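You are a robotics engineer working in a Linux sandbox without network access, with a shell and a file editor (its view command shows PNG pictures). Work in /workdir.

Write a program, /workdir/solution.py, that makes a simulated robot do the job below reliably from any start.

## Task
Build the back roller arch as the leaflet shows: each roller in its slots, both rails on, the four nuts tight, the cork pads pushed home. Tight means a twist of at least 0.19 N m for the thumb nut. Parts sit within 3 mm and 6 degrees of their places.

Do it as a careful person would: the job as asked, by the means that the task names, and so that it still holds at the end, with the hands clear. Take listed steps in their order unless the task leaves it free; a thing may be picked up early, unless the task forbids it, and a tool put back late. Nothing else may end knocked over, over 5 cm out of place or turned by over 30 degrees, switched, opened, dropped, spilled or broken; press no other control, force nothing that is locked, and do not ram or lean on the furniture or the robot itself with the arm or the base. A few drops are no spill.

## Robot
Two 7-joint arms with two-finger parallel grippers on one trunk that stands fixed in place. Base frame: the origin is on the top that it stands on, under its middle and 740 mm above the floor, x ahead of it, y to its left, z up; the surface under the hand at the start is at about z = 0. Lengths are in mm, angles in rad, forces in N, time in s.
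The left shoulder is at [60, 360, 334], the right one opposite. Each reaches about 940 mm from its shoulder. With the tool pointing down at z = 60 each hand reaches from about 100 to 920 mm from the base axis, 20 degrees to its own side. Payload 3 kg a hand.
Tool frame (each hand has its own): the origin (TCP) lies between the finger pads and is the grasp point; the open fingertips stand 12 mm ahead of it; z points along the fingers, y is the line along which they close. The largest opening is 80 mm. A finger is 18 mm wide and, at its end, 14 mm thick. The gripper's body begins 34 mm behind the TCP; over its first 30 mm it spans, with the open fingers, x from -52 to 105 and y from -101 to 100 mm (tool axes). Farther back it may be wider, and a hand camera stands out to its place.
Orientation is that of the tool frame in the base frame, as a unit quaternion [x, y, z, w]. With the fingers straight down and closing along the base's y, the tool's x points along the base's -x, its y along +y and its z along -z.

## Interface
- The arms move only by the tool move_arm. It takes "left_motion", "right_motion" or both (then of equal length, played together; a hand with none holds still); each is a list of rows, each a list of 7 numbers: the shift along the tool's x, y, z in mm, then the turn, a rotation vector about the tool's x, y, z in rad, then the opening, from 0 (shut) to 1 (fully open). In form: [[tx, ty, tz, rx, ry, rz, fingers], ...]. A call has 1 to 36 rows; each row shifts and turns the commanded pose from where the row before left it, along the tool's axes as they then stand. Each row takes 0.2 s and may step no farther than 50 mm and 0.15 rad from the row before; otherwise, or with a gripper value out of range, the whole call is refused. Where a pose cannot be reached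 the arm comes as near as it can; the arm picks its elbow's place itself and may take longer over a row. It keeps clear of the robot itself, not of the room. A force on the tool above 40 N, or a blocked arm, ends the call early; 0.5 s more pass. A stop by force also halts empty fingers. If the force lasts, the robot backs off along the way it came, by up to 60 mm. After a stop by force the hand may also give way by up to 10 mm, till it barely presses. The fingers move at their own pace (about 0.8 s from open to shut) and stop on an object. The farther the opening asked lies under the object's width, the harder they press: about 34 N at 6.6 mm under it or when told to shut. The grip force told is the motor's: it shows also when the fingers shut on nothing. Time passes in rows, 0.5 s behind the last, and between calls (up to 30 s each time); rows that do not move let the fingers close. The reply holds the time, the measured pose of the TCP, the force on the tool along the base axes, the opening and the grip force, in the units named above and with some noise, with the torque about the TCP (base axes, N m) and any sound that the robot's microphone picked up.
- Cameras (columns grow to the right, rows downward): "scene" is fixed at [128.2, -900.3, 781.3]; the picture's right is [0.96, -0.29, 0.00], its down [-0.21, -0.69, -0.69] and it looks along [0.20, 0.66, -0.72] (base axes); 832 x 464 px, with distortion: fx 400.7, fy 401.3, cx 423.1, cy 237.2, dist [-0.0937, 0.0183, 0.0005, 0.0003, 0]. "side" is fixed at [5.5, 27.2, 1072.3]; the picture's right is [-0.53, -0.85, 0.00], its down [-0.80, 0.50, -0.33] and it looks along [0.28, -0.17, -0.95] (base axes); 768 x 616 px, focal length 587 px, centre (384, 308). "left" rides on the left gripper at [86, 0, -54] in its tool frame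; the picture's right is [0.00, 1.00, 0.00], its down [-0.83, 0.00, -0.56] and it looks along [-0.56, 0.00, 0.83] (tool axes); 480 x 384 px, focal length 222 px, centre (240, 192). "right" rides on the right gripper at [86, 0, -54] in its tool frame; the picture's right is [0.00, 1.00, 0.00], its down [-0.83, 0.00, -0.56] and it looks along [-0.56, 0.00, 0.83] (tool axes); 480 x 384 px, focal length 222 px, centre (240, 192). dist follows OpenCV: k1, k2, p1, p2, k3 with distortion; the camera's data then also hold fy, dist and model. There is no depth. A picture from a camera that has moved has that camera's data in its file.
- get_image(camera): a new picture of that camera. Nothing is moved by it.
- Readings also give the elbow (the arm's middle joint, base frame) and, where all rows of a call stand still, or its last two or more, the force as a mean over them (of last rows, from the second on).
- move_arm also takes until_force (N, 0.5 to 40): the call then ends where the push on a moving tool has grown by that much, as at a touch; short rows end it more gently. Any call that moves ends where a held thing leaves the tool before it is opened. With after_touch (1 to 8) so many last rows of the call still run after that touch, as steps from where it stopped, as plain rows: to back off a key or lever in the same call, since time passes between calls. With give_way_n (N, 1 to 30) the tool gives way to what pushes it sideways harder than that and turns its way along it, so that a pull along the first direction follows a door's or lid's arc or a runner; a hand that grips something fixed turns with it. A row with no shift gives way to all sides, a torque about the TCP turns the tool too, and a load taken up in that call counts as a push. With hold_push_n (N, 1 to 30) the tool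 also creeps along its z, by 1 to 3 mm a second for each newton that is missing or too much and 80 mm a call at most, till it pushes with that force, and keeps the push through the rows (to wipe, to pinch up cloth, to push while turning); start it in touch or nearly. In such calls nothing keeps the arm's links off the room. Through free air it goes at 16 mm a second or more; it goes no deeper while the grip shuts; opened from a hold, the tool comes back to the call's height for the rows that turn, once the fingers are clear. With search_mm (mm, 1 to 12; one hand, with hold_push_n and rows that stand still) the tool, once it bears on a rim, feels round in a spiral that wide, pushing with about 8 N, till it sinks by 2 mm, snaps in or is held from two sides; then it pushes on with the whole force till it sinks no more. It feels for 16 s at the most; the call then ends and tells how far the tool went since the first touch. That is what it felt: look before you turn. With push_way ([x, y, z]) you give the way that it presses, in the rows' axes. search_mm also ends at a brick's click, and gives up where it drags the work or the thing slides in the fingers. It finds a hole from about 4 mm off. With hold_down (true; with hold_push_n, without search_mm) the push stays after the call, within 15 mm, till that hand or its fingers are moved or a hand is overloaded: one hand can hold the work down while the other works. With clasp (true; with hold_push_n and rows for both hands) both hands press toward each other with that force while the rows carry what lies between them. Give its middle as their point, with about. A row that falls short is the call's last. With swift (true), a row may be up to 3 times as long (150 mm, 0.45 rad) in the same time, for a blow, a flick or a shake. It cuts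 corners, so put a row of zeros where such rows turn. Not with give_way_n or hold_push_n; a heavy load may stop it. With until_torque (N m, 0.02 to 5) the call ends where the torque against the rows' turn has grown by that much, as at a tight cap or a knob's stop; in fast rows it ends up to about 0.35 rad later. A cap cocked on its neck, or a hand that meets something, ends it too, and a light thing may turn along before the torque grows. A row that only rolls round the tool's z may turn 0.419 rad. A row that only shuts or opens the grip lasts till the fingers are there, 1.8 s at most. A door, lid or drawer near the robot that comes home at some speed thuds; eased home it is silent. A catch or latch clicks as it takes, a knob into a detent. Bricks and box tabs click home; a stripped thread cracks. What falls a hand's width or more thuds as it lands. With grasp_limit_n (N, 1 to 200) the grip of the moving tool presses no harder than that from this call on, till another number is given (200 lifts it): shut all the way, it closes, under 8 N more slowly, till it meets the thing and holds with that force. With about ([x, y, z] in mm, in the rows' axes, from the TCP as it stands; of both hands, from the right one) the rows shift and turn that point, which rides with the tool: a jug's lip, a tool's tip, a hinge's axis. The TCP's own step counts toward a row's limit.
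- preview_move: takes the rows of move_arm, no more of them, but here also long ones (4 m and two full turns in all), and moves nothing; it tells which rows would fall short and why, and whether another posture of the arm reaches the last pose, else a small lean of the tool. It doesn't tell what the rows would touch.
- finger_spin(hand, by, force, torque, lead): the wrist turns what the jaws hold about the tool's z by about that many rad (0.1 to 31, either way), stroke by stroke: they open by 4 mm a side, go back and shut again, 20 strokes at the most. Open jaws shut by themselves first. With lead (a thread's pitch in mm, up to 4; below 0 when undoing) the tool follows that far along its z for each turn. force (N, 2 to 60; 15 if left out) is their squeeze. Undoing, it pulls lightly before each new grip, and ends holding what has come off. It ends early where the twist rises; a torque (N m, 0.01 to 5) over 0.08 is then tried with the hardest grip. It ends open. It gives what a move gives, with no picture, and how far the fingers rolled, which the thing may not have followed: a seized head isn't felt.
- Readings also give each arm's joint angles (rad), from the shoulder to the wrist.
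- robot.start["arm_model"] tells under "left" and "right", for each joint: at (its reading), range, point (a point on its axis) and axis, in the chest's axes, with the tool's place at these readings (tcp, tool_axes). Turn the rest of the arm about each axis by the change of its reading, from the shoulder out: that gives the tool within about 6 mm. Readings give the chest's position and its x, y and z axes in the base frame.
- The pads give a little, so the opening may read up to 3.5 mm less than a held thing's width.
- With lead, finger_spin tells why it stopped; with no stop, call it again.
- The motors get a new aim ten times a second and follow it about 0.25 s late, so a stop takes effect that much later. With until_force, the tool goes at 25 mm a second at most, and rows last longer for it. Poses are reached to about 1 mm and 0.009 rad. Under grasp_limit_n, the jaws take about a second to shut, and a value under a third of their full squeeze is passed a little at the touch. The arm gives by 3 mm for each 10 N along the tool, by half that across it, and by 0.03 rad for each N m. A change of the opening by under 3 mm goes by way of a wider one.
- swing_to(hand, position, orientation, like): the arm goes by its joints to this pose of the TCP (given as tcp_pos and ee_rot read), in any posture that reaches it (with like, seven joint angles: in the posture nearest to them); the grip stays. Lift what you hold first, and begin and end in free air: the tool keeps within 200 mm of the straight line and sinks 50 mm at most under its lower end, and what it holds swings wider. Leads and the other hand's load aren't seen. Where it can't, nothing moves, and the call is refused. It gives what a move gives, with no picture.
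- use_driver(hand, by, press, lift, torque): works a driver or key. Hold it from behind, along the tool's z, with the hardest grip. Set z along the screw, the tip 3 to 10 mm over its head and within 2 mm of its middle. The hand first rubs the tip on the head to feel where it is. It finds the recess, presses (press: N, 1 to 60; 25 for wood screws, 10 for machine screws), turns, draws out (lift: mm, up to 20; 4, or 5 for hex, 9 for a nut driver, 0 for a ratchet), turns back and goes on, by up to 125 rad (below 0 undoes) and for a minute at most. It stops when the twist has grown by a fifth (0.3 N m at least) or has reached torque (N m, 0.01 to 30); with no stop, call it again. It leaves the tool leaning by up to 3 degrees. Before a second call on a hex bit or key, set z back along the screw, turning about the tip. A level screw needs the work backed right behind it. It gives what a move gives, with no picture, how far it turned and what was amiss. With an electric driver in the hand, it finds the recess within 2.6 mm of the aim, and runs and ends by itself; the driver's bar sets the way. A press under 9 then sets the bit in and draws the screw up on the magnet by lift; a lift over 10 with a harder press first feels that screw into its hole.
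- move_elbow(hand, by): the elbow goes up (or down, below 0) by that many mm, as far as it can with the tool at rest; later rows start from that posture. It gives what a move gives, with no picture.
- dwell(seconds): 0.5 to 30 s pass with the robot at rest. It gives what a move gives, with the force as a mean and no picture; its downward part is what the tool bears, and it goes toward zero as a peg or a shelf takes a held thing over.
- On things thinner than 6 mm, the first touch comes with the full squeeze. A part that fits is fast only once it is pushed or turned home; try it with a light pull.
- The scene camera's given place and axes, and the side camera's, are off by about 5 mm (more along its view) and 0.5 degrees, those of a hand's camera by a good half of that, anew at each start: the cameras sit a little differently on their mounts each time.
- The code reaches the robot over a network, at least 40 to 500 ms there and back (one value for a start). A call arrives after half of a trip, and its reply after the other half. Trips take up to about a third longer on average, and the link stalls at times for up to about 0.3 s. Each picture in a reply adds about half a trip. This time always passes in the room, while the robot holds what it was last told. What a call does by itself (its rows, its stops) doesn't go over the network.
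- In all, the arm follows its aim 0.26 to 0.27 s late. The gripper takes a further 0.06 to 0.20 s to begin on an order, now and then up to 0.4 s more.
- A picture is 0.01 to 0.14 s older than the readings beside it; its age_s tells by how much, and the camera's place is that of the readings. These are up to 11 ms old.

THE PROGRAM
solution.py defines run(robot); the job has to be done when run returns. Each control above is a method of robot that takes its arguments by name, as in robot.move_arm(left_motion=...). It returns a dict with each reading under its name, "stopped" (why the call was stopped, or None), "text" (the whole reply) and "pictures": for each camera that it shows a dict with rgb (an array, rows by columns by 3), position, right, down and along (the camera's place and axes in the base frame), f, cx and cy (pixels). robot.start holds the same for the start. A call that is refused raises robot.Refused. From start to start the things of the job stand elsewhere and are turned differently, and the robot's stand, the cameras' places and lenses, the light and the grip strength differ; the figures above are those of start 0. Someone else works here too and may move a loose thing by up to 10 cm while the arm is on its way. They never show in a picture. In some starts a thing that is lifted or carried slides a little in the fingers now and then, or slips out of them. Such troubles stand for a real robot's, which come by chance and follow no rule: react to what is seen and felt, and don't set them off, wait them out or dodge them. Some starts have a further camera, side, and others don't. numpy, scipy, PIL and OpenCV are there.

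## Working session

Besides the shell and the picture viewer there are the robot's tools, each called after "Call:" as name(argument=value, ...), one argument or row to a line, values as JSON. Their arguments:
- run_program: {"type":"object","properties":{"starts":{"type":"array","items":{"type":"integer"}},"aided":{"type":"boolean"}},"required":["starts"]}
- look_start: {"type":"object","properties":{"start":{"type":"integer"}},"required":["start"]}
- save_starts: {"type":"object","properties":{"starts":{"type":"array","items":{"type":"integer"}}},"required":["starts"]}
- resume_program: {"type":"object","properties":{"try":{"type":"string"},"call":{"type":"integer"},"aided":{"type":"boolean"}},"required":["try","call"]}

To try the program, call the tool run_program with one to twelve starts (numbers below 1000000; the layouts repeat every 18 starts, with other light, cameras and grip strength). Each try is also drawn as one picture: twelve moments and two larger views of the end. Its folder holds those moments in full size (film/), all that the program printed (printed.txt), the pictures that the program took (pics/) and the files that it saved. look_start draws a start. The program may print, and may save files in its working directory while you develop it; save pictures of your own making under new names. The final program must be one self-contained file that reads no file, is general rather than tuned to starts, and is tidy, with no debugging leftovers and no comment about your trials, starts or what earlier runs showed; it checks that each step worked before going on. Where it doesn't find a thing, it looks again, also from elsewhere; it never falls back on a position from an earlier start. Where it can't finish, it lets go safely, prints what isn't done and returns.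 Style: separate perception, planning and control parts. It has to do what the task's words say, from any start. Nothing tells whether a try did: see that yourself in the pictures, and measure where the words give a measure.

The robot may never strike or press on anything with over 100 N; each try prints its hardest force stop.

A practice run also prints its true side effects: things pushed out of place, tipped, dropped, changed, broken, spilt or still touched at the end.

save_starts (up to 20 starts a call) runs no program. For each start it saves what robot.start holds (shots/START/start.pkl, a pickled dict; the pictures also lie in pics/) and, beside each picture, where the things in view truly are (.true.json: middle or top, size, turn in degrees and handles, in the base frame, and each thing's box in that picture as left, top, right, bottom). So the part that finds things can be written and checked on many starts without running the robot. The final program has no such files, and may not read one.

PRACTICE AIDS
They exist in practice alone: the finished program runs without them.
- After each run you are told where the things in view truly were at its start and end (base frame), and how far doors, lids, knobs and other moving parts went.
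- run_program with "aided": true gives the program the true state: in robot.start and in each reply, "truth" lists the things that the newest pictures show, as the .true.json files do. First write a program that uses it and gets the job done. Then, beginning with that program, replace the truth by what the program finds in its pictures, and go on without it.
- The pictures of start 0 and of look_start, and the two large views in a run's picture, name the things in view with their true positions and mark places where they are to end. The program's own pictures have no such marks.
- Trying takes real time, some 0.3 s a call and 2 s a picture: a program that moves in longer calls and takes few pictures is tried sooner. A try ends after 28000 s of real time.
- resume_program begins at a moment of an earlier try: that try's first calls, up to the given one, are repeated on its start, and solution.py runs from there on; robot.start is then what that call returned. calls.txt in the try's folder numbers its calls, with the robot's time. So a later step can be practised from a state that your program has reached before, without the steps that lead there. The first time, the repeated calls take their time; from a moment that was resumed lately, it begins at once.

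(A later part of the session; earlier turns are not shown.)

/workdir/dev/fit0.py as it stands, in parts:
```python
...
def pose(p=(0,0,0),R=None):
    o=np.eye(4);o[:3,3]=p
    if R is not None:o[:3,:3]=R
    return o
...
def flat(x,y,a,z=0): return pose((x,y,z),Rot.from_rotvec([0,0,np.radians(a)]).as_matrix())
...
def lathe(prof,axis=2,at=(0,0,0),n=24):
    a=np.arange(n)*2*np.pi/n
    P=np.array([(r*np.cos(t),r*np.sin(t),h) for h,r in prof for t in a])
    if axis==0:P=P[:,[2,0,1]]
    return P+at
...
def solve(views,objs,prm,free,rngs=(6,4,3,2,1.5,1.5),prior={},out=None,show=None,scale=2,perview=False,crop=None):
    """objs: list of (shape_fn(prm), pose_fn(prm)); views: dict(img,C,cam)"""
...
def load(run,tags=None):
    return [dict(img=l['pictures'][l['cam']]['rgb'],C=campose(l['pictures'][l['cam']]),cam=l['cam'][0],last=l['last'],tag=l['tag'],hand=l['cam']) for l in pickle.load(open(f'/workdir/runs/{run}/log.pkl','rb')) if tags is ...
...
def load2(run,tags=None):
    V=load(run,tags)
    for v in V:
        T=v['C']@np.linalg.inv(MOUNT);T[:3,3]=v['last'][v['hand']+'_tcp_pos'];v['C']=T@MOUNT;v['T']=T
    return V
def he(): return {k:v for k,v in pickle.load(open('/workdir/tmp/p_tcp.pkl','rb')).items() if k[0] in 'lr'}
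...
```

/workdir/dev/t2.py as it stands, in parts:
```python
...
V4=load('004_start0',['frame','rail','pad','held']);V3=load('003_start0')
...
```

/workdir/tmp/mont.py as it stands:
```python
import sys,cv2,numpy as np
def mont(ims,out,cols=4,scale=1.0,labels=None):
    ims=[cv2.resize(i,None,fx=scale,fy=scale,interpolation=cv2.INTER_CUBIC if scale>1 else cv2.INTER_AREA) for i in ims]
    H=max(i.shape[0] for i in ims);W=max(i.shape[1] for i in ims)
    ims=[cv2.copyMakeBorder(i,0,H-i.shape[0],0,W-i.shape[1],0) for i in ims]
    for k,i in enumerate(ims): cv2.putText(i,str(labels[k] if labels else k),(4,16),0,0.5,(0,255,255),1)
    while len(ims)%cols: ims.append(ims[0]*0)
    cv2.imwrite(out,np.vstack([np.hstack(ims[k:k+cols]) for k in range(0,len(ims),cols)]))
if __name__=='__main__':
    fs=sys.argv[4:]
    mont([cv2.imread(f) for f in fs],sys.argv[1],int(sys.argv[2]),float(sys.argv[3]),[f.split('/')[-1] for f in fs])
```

View /workdir/runs/008_start0/film.png

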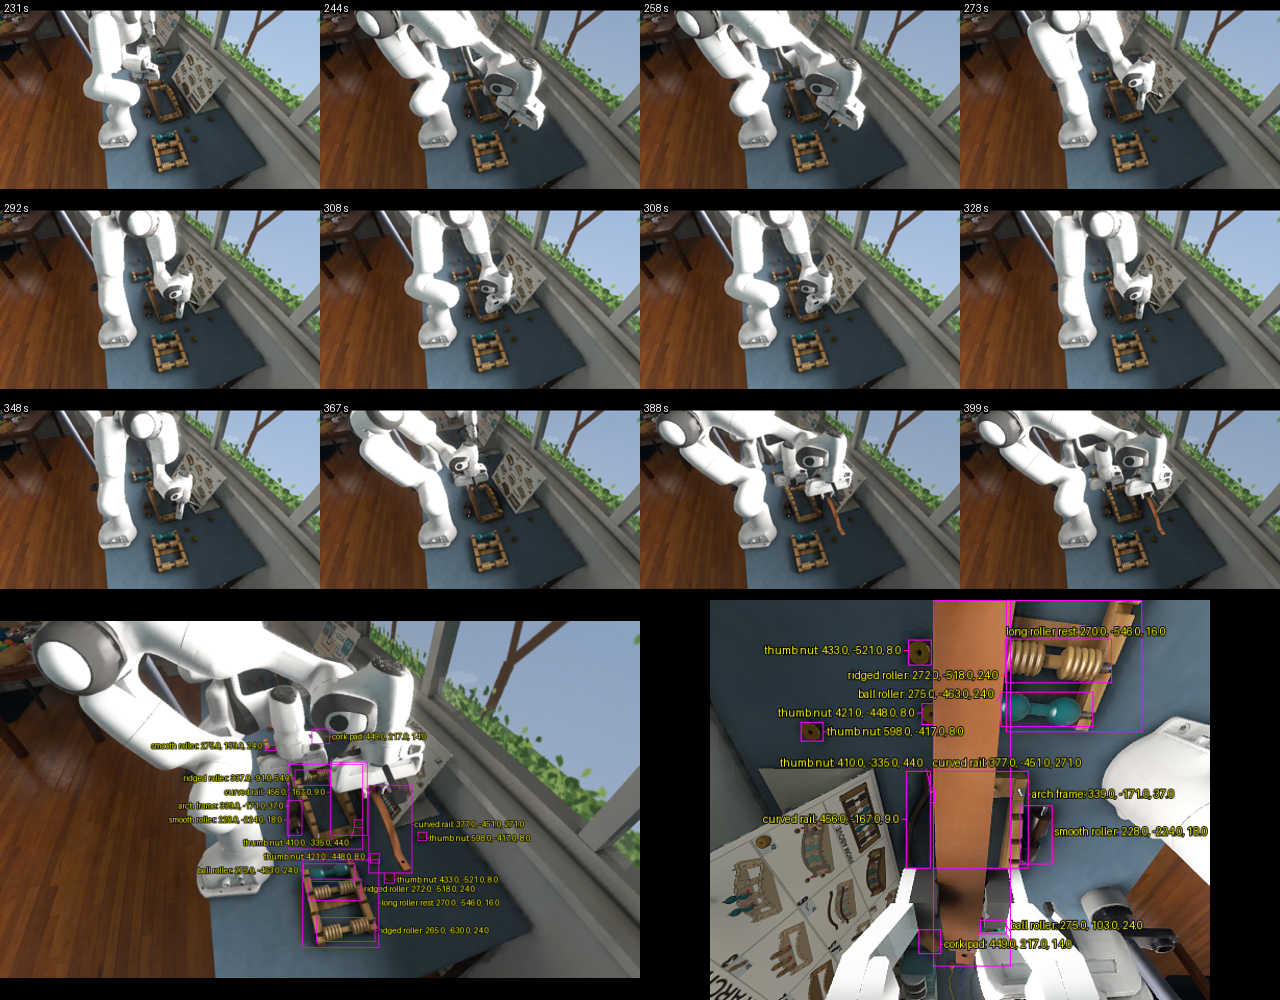

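```bash
cd /workdir && python3 -c "
import pickle,sys
sys.path.insert(0,'tmp')
from mont import mont
L=pickle.load(open('runs/008_start0/log.pkl','rb'))
for l in L: print(l['tag'],l['cam'],[(t['centre'],t['yaw']) for t in l['truth'] if t['name']=='arch frame'], l['last']['right_gripper_force'])
print([t for t in L[2]['truth'] if t['name']=='thumb nut'])
mont([l['pictures'][l['cam']]['rgb'][...,::-1] for l in L],'tmp/m.png',3,1.0)
"
python3 - <<'E'
import pickle
d=pickle.load(open('/workdir/shots/3/start.pkl','rb'))
print(d.keys()); print(d['text'][:1500])
E
```

```text
railon left [([347.0, -170.0, 37.0], -88.0)] 34.0
spin right [([348.0, -170.0, 37.0], -88.0)] 34.2
spin right [([348.0, -170.0, 37.0], -88.0)] 0.1
held right [([348.0, -170.0, 37.0], -88.0)] 33.8
held right [([339.0, -171.0, 37.0], -88.0)] 34.0
held right [([339.0, -171.0, 37.0], -88.0)] 33.9
slid left [([339.0, -171.0, 37.0], -88.0)] 34.1
[{'name': 'thumb nut', 'centre': [421.0, -448.0, 8.0], 'size': [26.0, 26.0, 15.0], 'yaw': 95.0, 'tilt': 0, 'foot_top_z': [0.0, 15.0]}, {'name': 'thumb nut', 'centre': [433.0, -521.0, 8.0], 'size': [26.0, 26.0, 15.0], 'yaw': 73.0, 'tilt': 0, 'foot_top_z': [0.0, 15.0]}, {'name': 'thumb nut', 'centre': [598.0, -417.0, 8.0], 'size': [26.0, 26.0, 15.0], 'yaw': -152.0, 'tilt': 0, 'foot_top_z': [0.0, 15.0]}, {'name': 'thumb nut', 'centre': [418.0, -334.0, 44.0], 'size': [26.0, 26.0, 15.0], 'yaw': 97.0, 'tilt': 0, 'foot_top_z': [37.0, 52.0]}]
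dict_keys(['stopped', 'text', 't', 'left_tcp_pos', 'left_ee_rot', 'left_force', 'left_wrist_torque', 'left_finger_gap', 'left_gripper_force', 'left_joint angles', 'left_elbow', 'right_tcp_pos', 'right_ee_rot', 'right_force', 'right_wrist_torque', 'right_finger_gap', 'right_gripper_force', 'right_joint angles', 'right_elbow', 'chest position', 'chest axes', 'pictures', 'arm_model'])
t: 0.0
left_tcp_pos: [485.0, -4.6, 304.4]
left_ee_rot: [0.0, 1.0, 0.0, 0.0]
left_force: [0.6, 0.5, -0.3]
left_wrist_torque: [-0.01, -0.01, 0.0]
left_finger_gap: 80.0
left_gripper_force: 0.0
left_joint angles: [0.609, 0.065, 0.101, 2.063, -0.007, 1.016, 0.716]
left_elbow: [139.4, 295.0, 643.4]
right_tcp_pos: [356.5, -493.0, 281.7]
right_ee_rot: [0.0, 1.0, 0.0, 0.0]
right_force: [-0.2, -0.2, 0.1]
right_wrist_torque: [0.02, -0.02, 0.01]
right_finger_gap: 80.1
right_gripper_force: 0.0
right_joint angles: [-0.501, -0.66, 0.08, 2.82, 0.059, 0.981, -0.469]
right_elbow: [-49.7, -293.5, 632.3]
chest position: [0.0, -0.1, 334.1]
chest axes: [[1.0, 0.0004, 0.0], [-0.0004, 1.0, 0.0], [0.0, 0.0, 1.0]]
```

View /workdir/tmp/m.png

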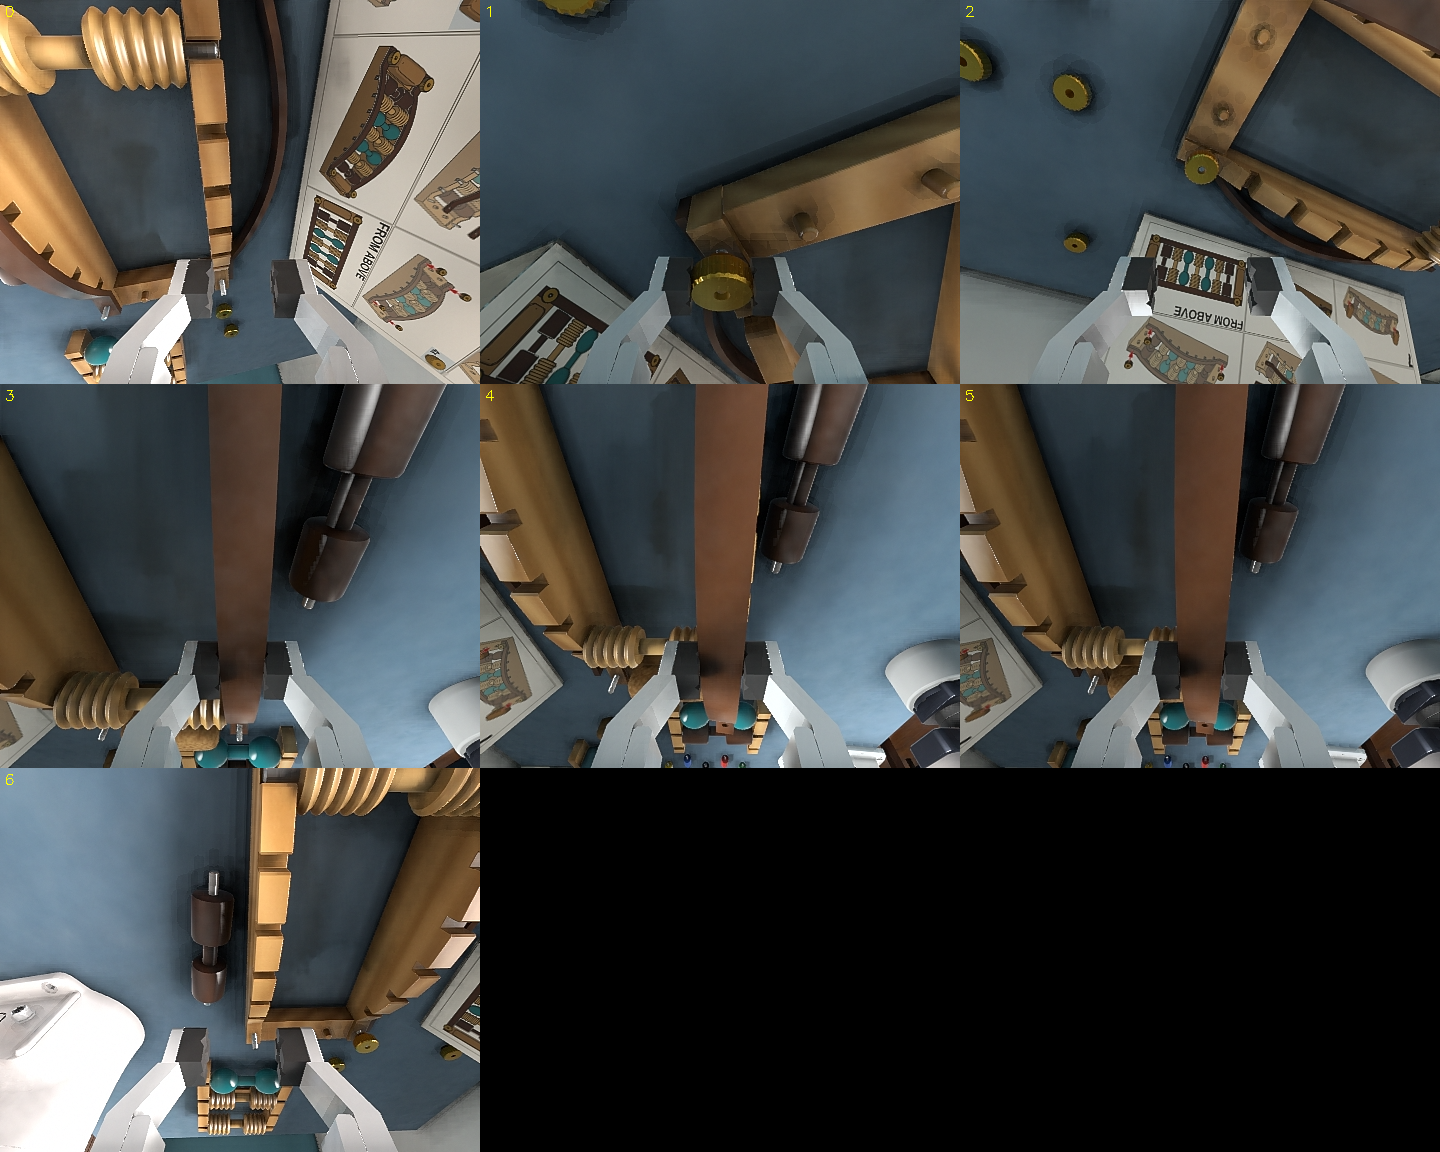

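```bash
cd /workdir && python3 - <<'E'
import pickle,numpy as np
from scipy.spatial.transform import Rotation as Rot
np.set_printoptions(precision=3,suppress=True,linewidth=200)
for i in range(0,18,2):
    d=pickle.load(open(f'shots/{i}/start.pkl','rb'))
    for h in('left','right'):
        p=d['pictures'][h];R=Rot.from_quat(d[h+'_ee_rot']).as_matrix()
        print(i,h,p['f'],p['cx'],p['cy'],p['rgb'].shape,R.T@(np.array(p['position'])-d[h+'_tcp_pos']),R.T@p['along'],R.T@p['right'],d['chest position'],d['arm_model'][h]['point'][0])
print({k:v for k,v in p.items() if k!='rgb'})
print(d['arm_model']['left']['range'],d['arm_model']['right']['range'])
E
```

```text
0 left 222.4 240.0 192.0 (384, 480, 3) [ 86.5   0.3 -53.6] [-0.562  0.     0.827] [0.001 1.    0.   ] [0.1, 0.1, 333.9] [60.0, 360.0, 0.0]
0 right 222.4 240.0 192.0 (384, 480, 3) [ 85.9   0.3 -53.8] [-0.562  0.     0.827] [0.001 1.    0.   ] [0.1, 0.1, 333.9] [60.0, -360.0, 0.0]
2 left 222.4 240.0 192.0 (384, 480, 3) [ 86.7  -0.6 -53.5] [-0.563  0.002  0.827] [ 0.002  1.    -0.001] [-0.1, 0.0, 334.0] [60.0, 360.0, 0.0]
2 right 222.4 240.0 192.0 (384, 480, 3) [ 87.1    -0.408 -53.999] [-0.562  0.002  0.827] [ 0.002  1.    -0.001] [-0.1, 0.0, 334.0] [60.0, -360.0, 0.0]
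4 left 222.4 240.0 192.0 (384, 480, 3) [ 86.6   0.4 -53.3] [-0.562  0.001  0.827] [ 0.001  1.    -0.001] [0.0, 0.2, 333.8] [60.0, 360.0, 0.0]
4 right 222.4 240.0 192.0 (384, 480, 3) [ 86.    0.3 -53.7] [-0.562  0.001  0.827] [ 0.001  1.    -0.001] [0.0, 0.2, 333.8] [60.0, -360.0, 0.0]
6 left 222.4 240.0 192.0 (384, 480, 3) [ 85.6  -0.3 -53.6] [-0.561  0.001  0.827] [ 0.     1.    -0.001] [-0.0, 0.1, 334.1] [60.0, 360.0, 0.0]
6 right 222.4 240.0 192.0 (384, 480, 3) [ 86.2  -0.6 -53.8] [-0.561  0.     0.828] [ 0.  1. -0.] [-0.0, 0.1, 334.1] [60.0, -360.0, 0.0]
8 left 222.4 240.0 192.0 (384, 480, 3) [ 87.1    -0.026 -53.5  ] [-0.563  0.     0.826] [0.001 1.    0.   ] [-0.1, 0.1, 334.0] [60.0, 360.0, 0.0]
8 right 222.4 240.0 192.0 (384, 480, 3) [ 86.799   0.574 -53.8  ] [-0.563  0.001  0.827] [ 0.  1. -0.] [-0.1, 0.1, 334.0] [60.0, -360.0, 0.0]
10 left 222.4 240.0 192.0 (384, 480, 3) [ 86.199   0.472 -53.2  ] [-0.563 -0.001  0.827] [-0.     1.     0.001] [-0.1, 0.1, 333.9] [60.0, 360.0, 0.0]
10 right 222.4 240.0 192.0 (384, 480, 3) [ 85.4   0.3 -53.7] [-0.562  0.     0.827] [0.002 1.    0.001] [-0.1, 0.1, 333.9] [60.0, -360.0, 0.0]
12 left 222.4 240.0 192.0 (384, 480, 3) [ 85.6   0.5 -53.3] [-0.563  0.     0.827] [0.002 1.    0.001] [-0.1, 0.2, 333.9] [60.0, 360.0, 0.0]
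12 right 222.4 240.0 192.0 (384, 480, 3) [ 85.4    -0.129 -53.8  ] [-0.563 -0.001  0.827] [0.    1.    0.001] [-0.1, 0.2, 333.9] [60.0, -360.0, 0.0]
14 left 222.4 240.0 192.0 (384, 480, 3) [ 86.101  -0.428 -53.7  ] [-0.564 -0.001  0.826] [-0.     1.     0.001] [-0.2, -0.1, 334.0] [60.0, 360.0, 0.0]
14 right 222.4 240.0 192.0 (384, 480, 3) [ 86.7  -0.4 -54.1] [-0.563  0.001  0.826] [0.001 1.    0.   ] [-0.2, -0.1, 334.0] [60.0, -360.0, 0.0]
16 left 222.4 240.0 192.0 (384, 480, 3) [ 86.7   0.2 -53.6] [-0.561  0.     0.828] [-0.  1. -0.] [0.1, -0.0, 333.9] [60.0, 360.0, 0.0]
16 right 222.4 240.0 192.0 (384, 480, 3) [ 85.9   0.7 -53.8] [-0.561 -0.     0.828] [0. 1. 0.] [0.1, -0.0, 333.9] [60.0, -360.0, 0.0]
{'position': array([ 361. , -481. ,  345.3]), 'right': array([-0.,  1., -0.]), 'down': array([0.828, 0.   , 0.561]), 'along': array([ 0.561, -0.   , -0.828]), 'f': 222.4, 'cx': 240.0, 'cy': 192.0, 'age_s': 0.034}
[[-2.86234, 2.86234], [-1.72788, 1.72788], [-2.86234, 2.86234], [0.10472, 3.03687], [-2.86234, 2.86234], [-0.57596, 3.12414], [-3.64774, 2.07694]] [[-2.86234, 2.86234], [-1.72788, 1.72788], [-2.86234, 2.86234], [0.10472, 3.03687], [-2.86234, 2.86234], [-0.57596, 3.12414], [-3.64774, 2.07694]]
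```

```bash
cd /workdir && python3 tmp/mont.py tmp/m.png 2 1.0 shots/1/pics/*scene.png shots/11/pics/*scene.png shots/6/pics/*scene.png shots/12/pics/*scene.png
```

```text
(no output)
```

View /workdir/tmp/m.png

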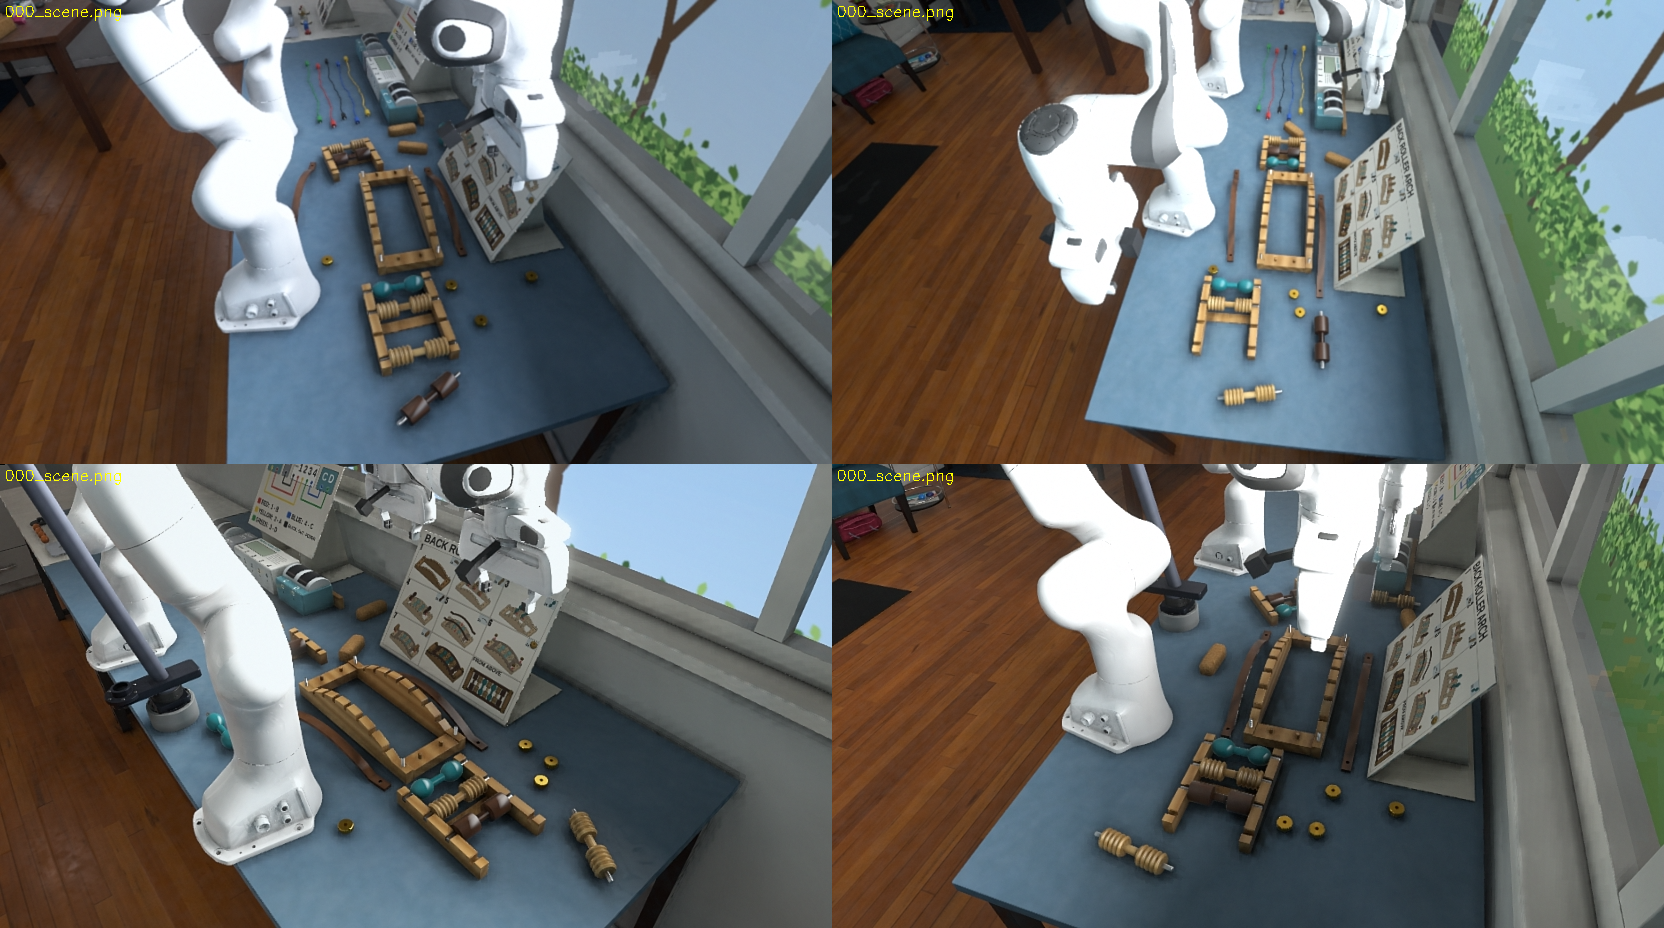

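```bash
cd /workdir/dev && cat > t6.py <<'E'
from fit0 import *
V6=load2('006_start0');print([(i,v['tag'],v['cam']) for i,v in enumerate(V6)])
L=pickle.load(open('/workdir/runs/006_start0/log.pkl','rb'))
ids=[i for i,v in enumerate(V6) if v['tag']=='padside']
print([(t['centre'],t['yaw'],t['tilt']) for t in L[ids[0]]['truth'] if t['name']=='cork pad'])
mont([v['img'][...,::-1] for v in V6],'/workdir/tmp/m.png',5,0.7)
E
OMP_NUM_THREADS=1 python3 t6.py
```

```text
[(0, 'held', 'l'), (1, 'held', 'l'), (2, 'padside', 'r'), (3, 'padside', 'r'), (4, 'padhover', 'l'), (5, 'padon', 'l'), (6, 'padon', 'l'), (7, 'held', 'l'), (8, 'rollhover', 'l'), (9, 'rollon', 'l'), (10, 'rail', 'r'), (11, 'held', 'r'), (12, 'held', 'r'), (13, 'railhover', 'r'), (14, 'railon', 'r'), (15, 'railon', 'r'), (16, 'held', 'r'), (17, 'nutside', 'l'), (18, 'nuthover', 'r'), (19, 'nuton', 'r')]
[([379.0, -20.0, 300.0], 90.0, 0), ([449.0, 217.0, 14.0], 26.0, 0)]
```

View /workdir/tmp/m.png

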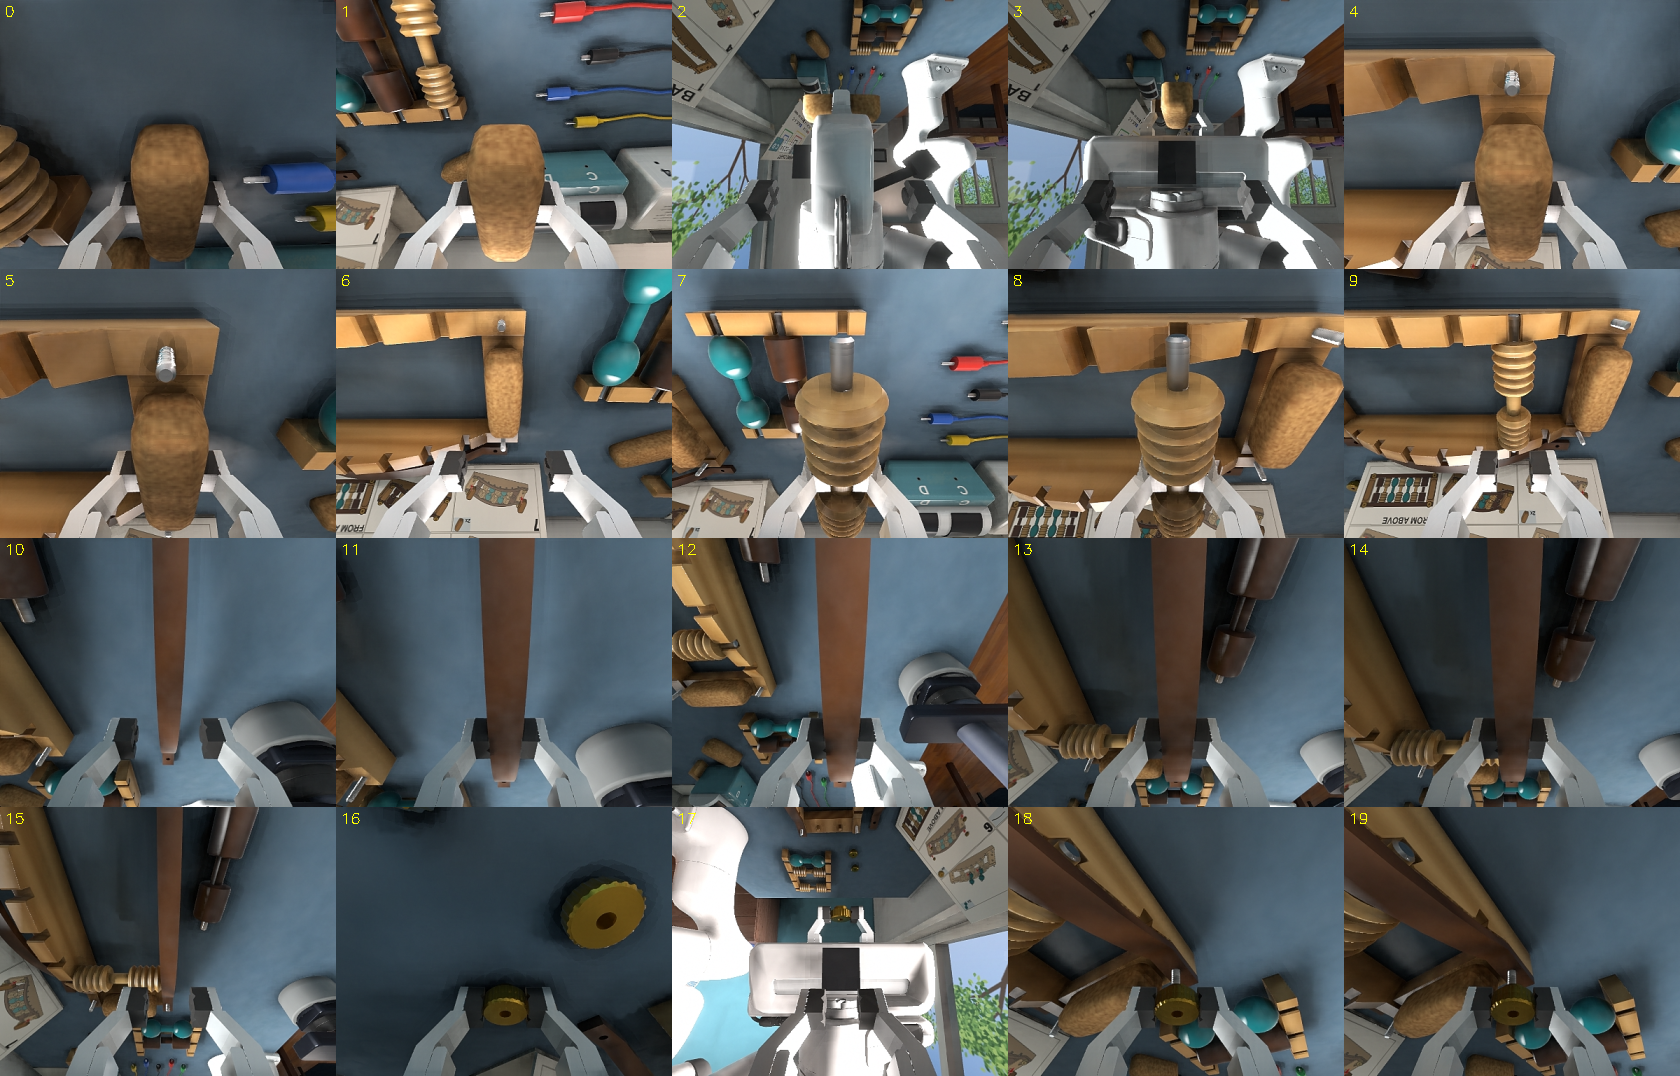

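```bash
cd /workdir/dev && cat > t6.py <<'E'
from fit0 import *
V6=load2('006_start0');V4=load2('004_start0');V3=load2('003_start0')
def at(n,z=0): return lambda p:flat(p[n+'x'],p[n+'y'],p.get(n+'a',0),p.get(n+'z',z))
def pad(p):
    a=(np.arange(24)+.5)*2*np.pi/24;e=p['e']/10
    cy=np.sign(np.cos(a))*np.abs(np.cos(a))**e;cz=np.sign(np.sin(a))*np.abs(np.sin(a))**e
    return [np.vstack([np.stack([s*p['x%d'%k]+0*a,p['w%d'%k]*cy,(p['t%d'%k]+p['b%d'%k])/2+(p['t%d'%k]-p['b%d'%k])/2*cz],1) for s in(1,-1) for k in(1,2,3)])]
q=dict(e=6,x1=33,w1=17,t1=28,b1=0,x2=42,w2=15,t2=25,b2=0,x3=46,w3=11,t3=19,b3=0,Ax=346.5,Ay=287.8,Aa=-3.7,Bx=448.7,By=217.3,Ba=-63.8,hx=0,hy=0,hz=12.8,Cx=343.1,Cy=-2.8,Ca=1.7,Cz=26)
def held(v): return lambda p:v['T']@pose((p['hx'],p['hy'],p['hz']),np.diag([-1.,1,-1]))
M=np.ones((384,480),np.uint8);M[255:320]=0
VV=[dict(v,only=[0,1]) for v in [V3[k] for k in(1,2,4,6,7,8)]+[V4[18]]]+[dict(V6[0],only=[2],mask=M),dict(V6[6],only=[3]),dict(V6[8],only=[3]),dict(V6[9],only=[3])]
free=[k for k in q if k not in('x3','w1','t1','b1')]
solve(VV,[(pad,at('A')),(pad,at('B')),(pad,held(V6[0])),(pad,at('C'))],dict(he(),**q),free,(5,4,3,2,2,1.5,1.5),out='/workdir/tmp/m1.png',show=[4,7,9,5],scale=2)
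z=[cv2.resize(V6[i]['img'][y:y+90,x:x+140,::-1],None,fx=4.5,fy=4.5,interpolation=cv2.INTER_CUBIC) for i,x,y in((2,170,110),(3,170,105),(17,170,110))]
a=cv2.imread('../tmp/m1.png');z=np.hstack(z);z=cv2.resize(z,(a.shape[1],z.shape[0]))
cv2.imwrite('../tmp/m.png',cv2.resize(np.vstack([a,z]),None,fx=.8,fy=.8,interpolation=cv2.INTER_AREA))
E
OMP_NUM_THREADS=1 python3 t6.py; OMP_NUM_THREADS=1 python3 t2.py roll;  OMP_NUM_THREADS=1 python3 t2.py nut;  OMP_NUM_THREADS=1 python3 t2.py rail; python3 -c "
import pickle
print({k:round(float(v),2) for k,v in pickle.load(open('/workdir/tmp/p_tcp.pkl','rb')).items() if k[0]!='v'})"
```

```text
n 1147 med 0.239 e=5.22 x1=29.92 x2=40.99 w2=15.28 t2=27.28 b2=-5.05 w3=10.64 t3=21.10 b3=-0.06 Ax=346.46 Ay=287.82 Aa=-3.72 Bx=448.56 By=217.49 Ba=-63.82 hx=0.22 hy=-0.12 hz=13.88 Cx=343.66 Cy=-2.68 Ca=1.70 Cz=25.96
n 2973 med 0.185 ra=3.97 La=73.70 rw=7.07 x0=14.16 x1=55.65 r=18.08 c=1.98 bx=34.89 ba=22.86 br=18.11 gx=34.96 gp=8.42 g0=14.77 g1=17.89 gf=0.68 Ax=274.76 Ay=159.93 Aa=0.14 Az=22.80 Bx=274.80 By=104.02 Ba=0.17 Bz=22.79 Cx=274.81 Cy=215.74 Ca=0.11 Cz=22.90 Dx=228.47 Dy=-223.41 Da=85.30 Dz=16.79
n 900 med 0.327 n0=4.16 n1=12.89 nr=13.05 nh=3.19 Ax=421.32 Ay=-447.26 Bx=487.06 By=-431.32 Cx=433.35 Cy=-520.59 Dx=598.98 Dy=-415.97
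n 30455 med 0.12 w=9.08 xa=143.64 H=43.83 t=4.96 t2=6.76 L=185.12 xh=166.03 rh=3.28 Ax=133.15 Ay=-97.42 Aa=-91.12 Bx=465.03 By=-179.15 Ba=-89.94
{'x': 348.08, 'y': -169.76, 'a': -88.3, 'z0': 2.35, 'Fh0': 29.61, 'FH': 74.64, 'Fhb': 25.86, 'Fzb': 4.39, 'Fhs': 49.94, 'Fhp': 37.01, 'RH': 45.34, 'Rt': 6.67, 'Rt2': 7.18, 'Ax': 133.3, 'Ay': -97.93, 'Aa': -91.14, 'Bx': 464.95, 'By': -179.69, 'Ba': -89.96, 'Dx': 228.17, 'Dy': -224.02, 'Da': 85.23, 'l0': -0.52, 'l1': -0.35, 'l2': 3.37, 'l3': -3.58, 'l4': -3.94, 'l5': 4.03, 'r0': -1.19, 'r1': 1.01, 'r2': 3.16, 'r3': 0.0, 'r4': 4.19, 'r5': -3.52}
```

View /workdir/tmp/m.png

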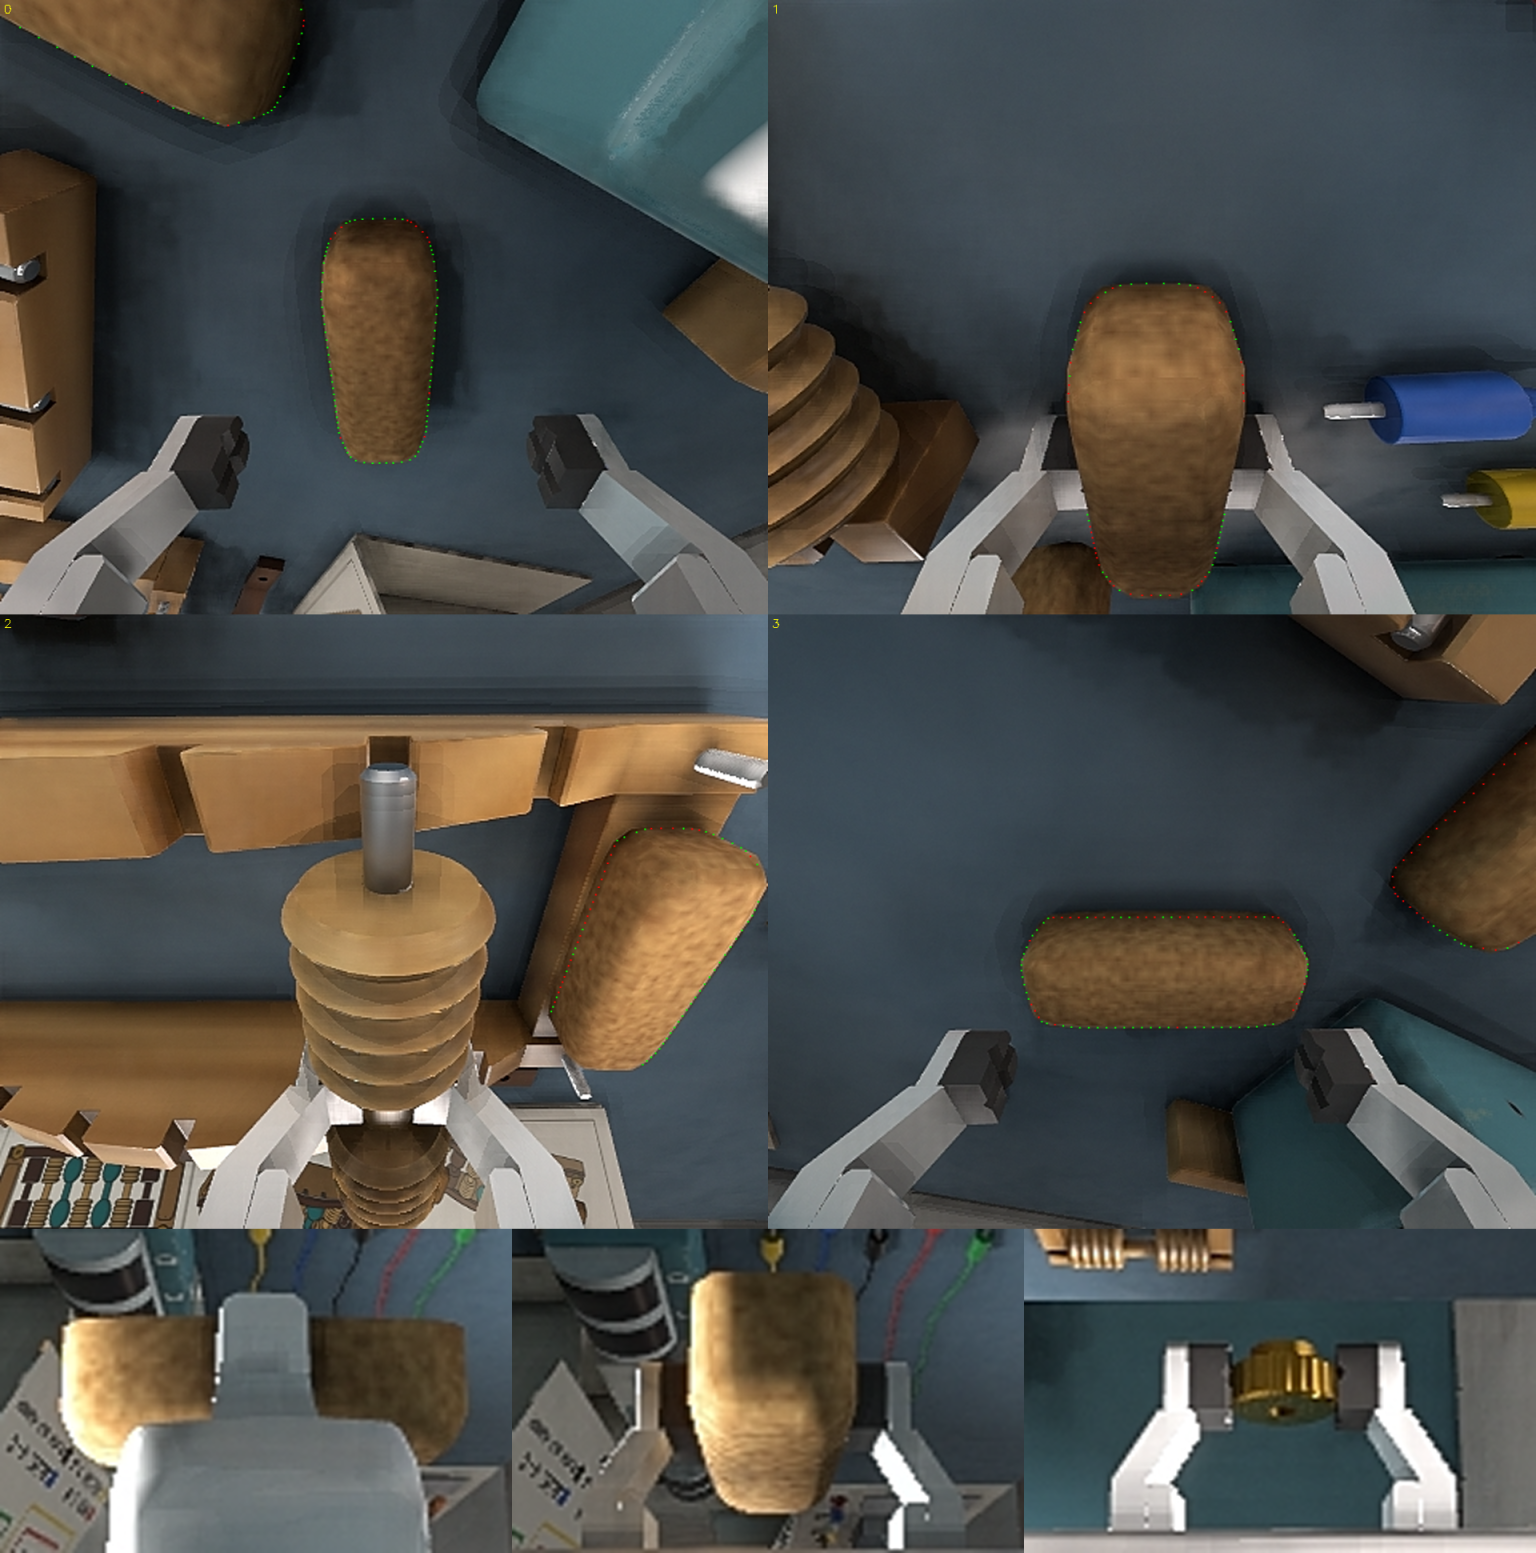

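```bash
cd /workdir/dev && cat > t6.py <<'E'
from fit0 import *
V6=load2('006_start0');V4=load2('004_start0');V3=load2('003_start0')
def at(n,z=0): return lambda p:flat(p[n+'x'],p[n+'y'],p.get(n+'a',0),p.get(n+'z',z))
def pad(p):
    a=np.linspace(0,np.pi,13);e=p['e']/10
    cy=np.r_[np.sign(np.cos(a))*np.abs(np.cos(a))**e,1,-1];cz=np.abs(np.sin(a))**e
    return [np.vstack([np.stack([s*p['x%d'%k]+0*cy,p['w%d'%k]*cy,np.r_[p['b']+(p['t%d'%k]-p['b'])*cz,0,0]],1) for s in(1,-1) for k in(1,2,3,4)])]
q=dict(e=10,b=13,x1=30,w1=17,t1=28,x2=38,w2=16.3,t2=26.8,x3=43.5,w3=14.3,t3=23,x4=46,w4=10,t4=17,Ax=346.5,Ay=287.8,Aa=-3.7,Bx=448.7,By=217.3,Ba=-63.8,hx=0,hy=0,hz=12.8,Cx=343.6,Cy=-2.7,Ca=1.7,Cz=26)
def held(v): return lambda p:v['T']@pose((p['hx'],p['hy'],p['hz']),np.diag([-1.,1,-1]))
M=np.ones((384,480),np.uint8);M[255:320]=0
VV=[dict(v,only=[0,1]) for v in [V3[k] for k in(1,2,4,6,7,8)]+[V4[18]]]+[dict(V6[0],only=[2],mask=M),dict(V6[6],only=[3]),dict(V6[8],only=[3]),dict(V6[9],only=[3])]
free=[k for k in q if k not in('Cz',)]
solve(VV,[(pad,at('A')),(pad,at('B')),(pad,held(V6[0])),(pad,at('C'))],dict(he(),**q),free,(5,4,3,2,2,1.5,1.5,1.5,1.5),out='/workdir/tmp/m1.png',show=[4,7,9,5],scale=2)
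def nut(p): return [lathe([(p['n0'],p['nr']),(p['n1'],p['nr']),(p['n2'],p['nr2'])],n=32),lathe([(p['n2']-1,p['nh']),(p['n2']+.1,p['nh'])],n=16),lathe([(0,7),(6,7)],n=16)]
q=dict(n0=5,n1=14,n2=15,nr2=12,nr=13,nh=3,Ax=421.3,Ay=-447.8,Bx=487.1,By=-431.8,Cx=433.4,Cy=-521.1,Dx=599,Dy=-416.5)
solve([V3[12]]+V3[16:19]+[V4[7],V6[16]],[(nut,at(c)) for c in 'ABCD'],dict(he(),**q),list(q),(3,2,1.5,1.5,1),out='/workdir/tmp/m3.png',show=[2,5])
V8=load2('008_start0')
cv2.imwrite('../tmp/m.png',np.hstack([cv2.resize(v['img'][y:y+140,x:x+140,::-1],None,fx=4,fy=4,interpolation=cv2.INTER_CUBIC) for v,x,y in((V6[16],310,80),(V8[1],170,210))]))
E
OMP_NUM_THREADS=1 python3 t6.py
```

```text
n 1269 med 0.162 e=6.12 b=14.42 x1=28.80 w1=17.16 t1=28.42 x2=40.01 w2=15.51 t2=27.81 x3=43.87 w3=12.84 t3=25.34 x4=45.79 w4=10.38 t4=21.15 Ax=346.43 Ay=287.79 Aa=-3.72 Bx=448.60 By=217.50 Ba=-63.77 hx=0.46 hy=-0.11 hz=13.64 Cx=343.43 Cy=-2.66 Ca=1.73
n 1139 med 0.208 n0=5.76 n1=13.34 n2=14.95 nr2=12.05 nr=13.13 nh=3.34 Ax=421.36 Ay=-448.06 Bx=486.79 By=-432.08 Cx=433.47 Cy=-521.21 Dx=597.89 Dy=-417.26
```

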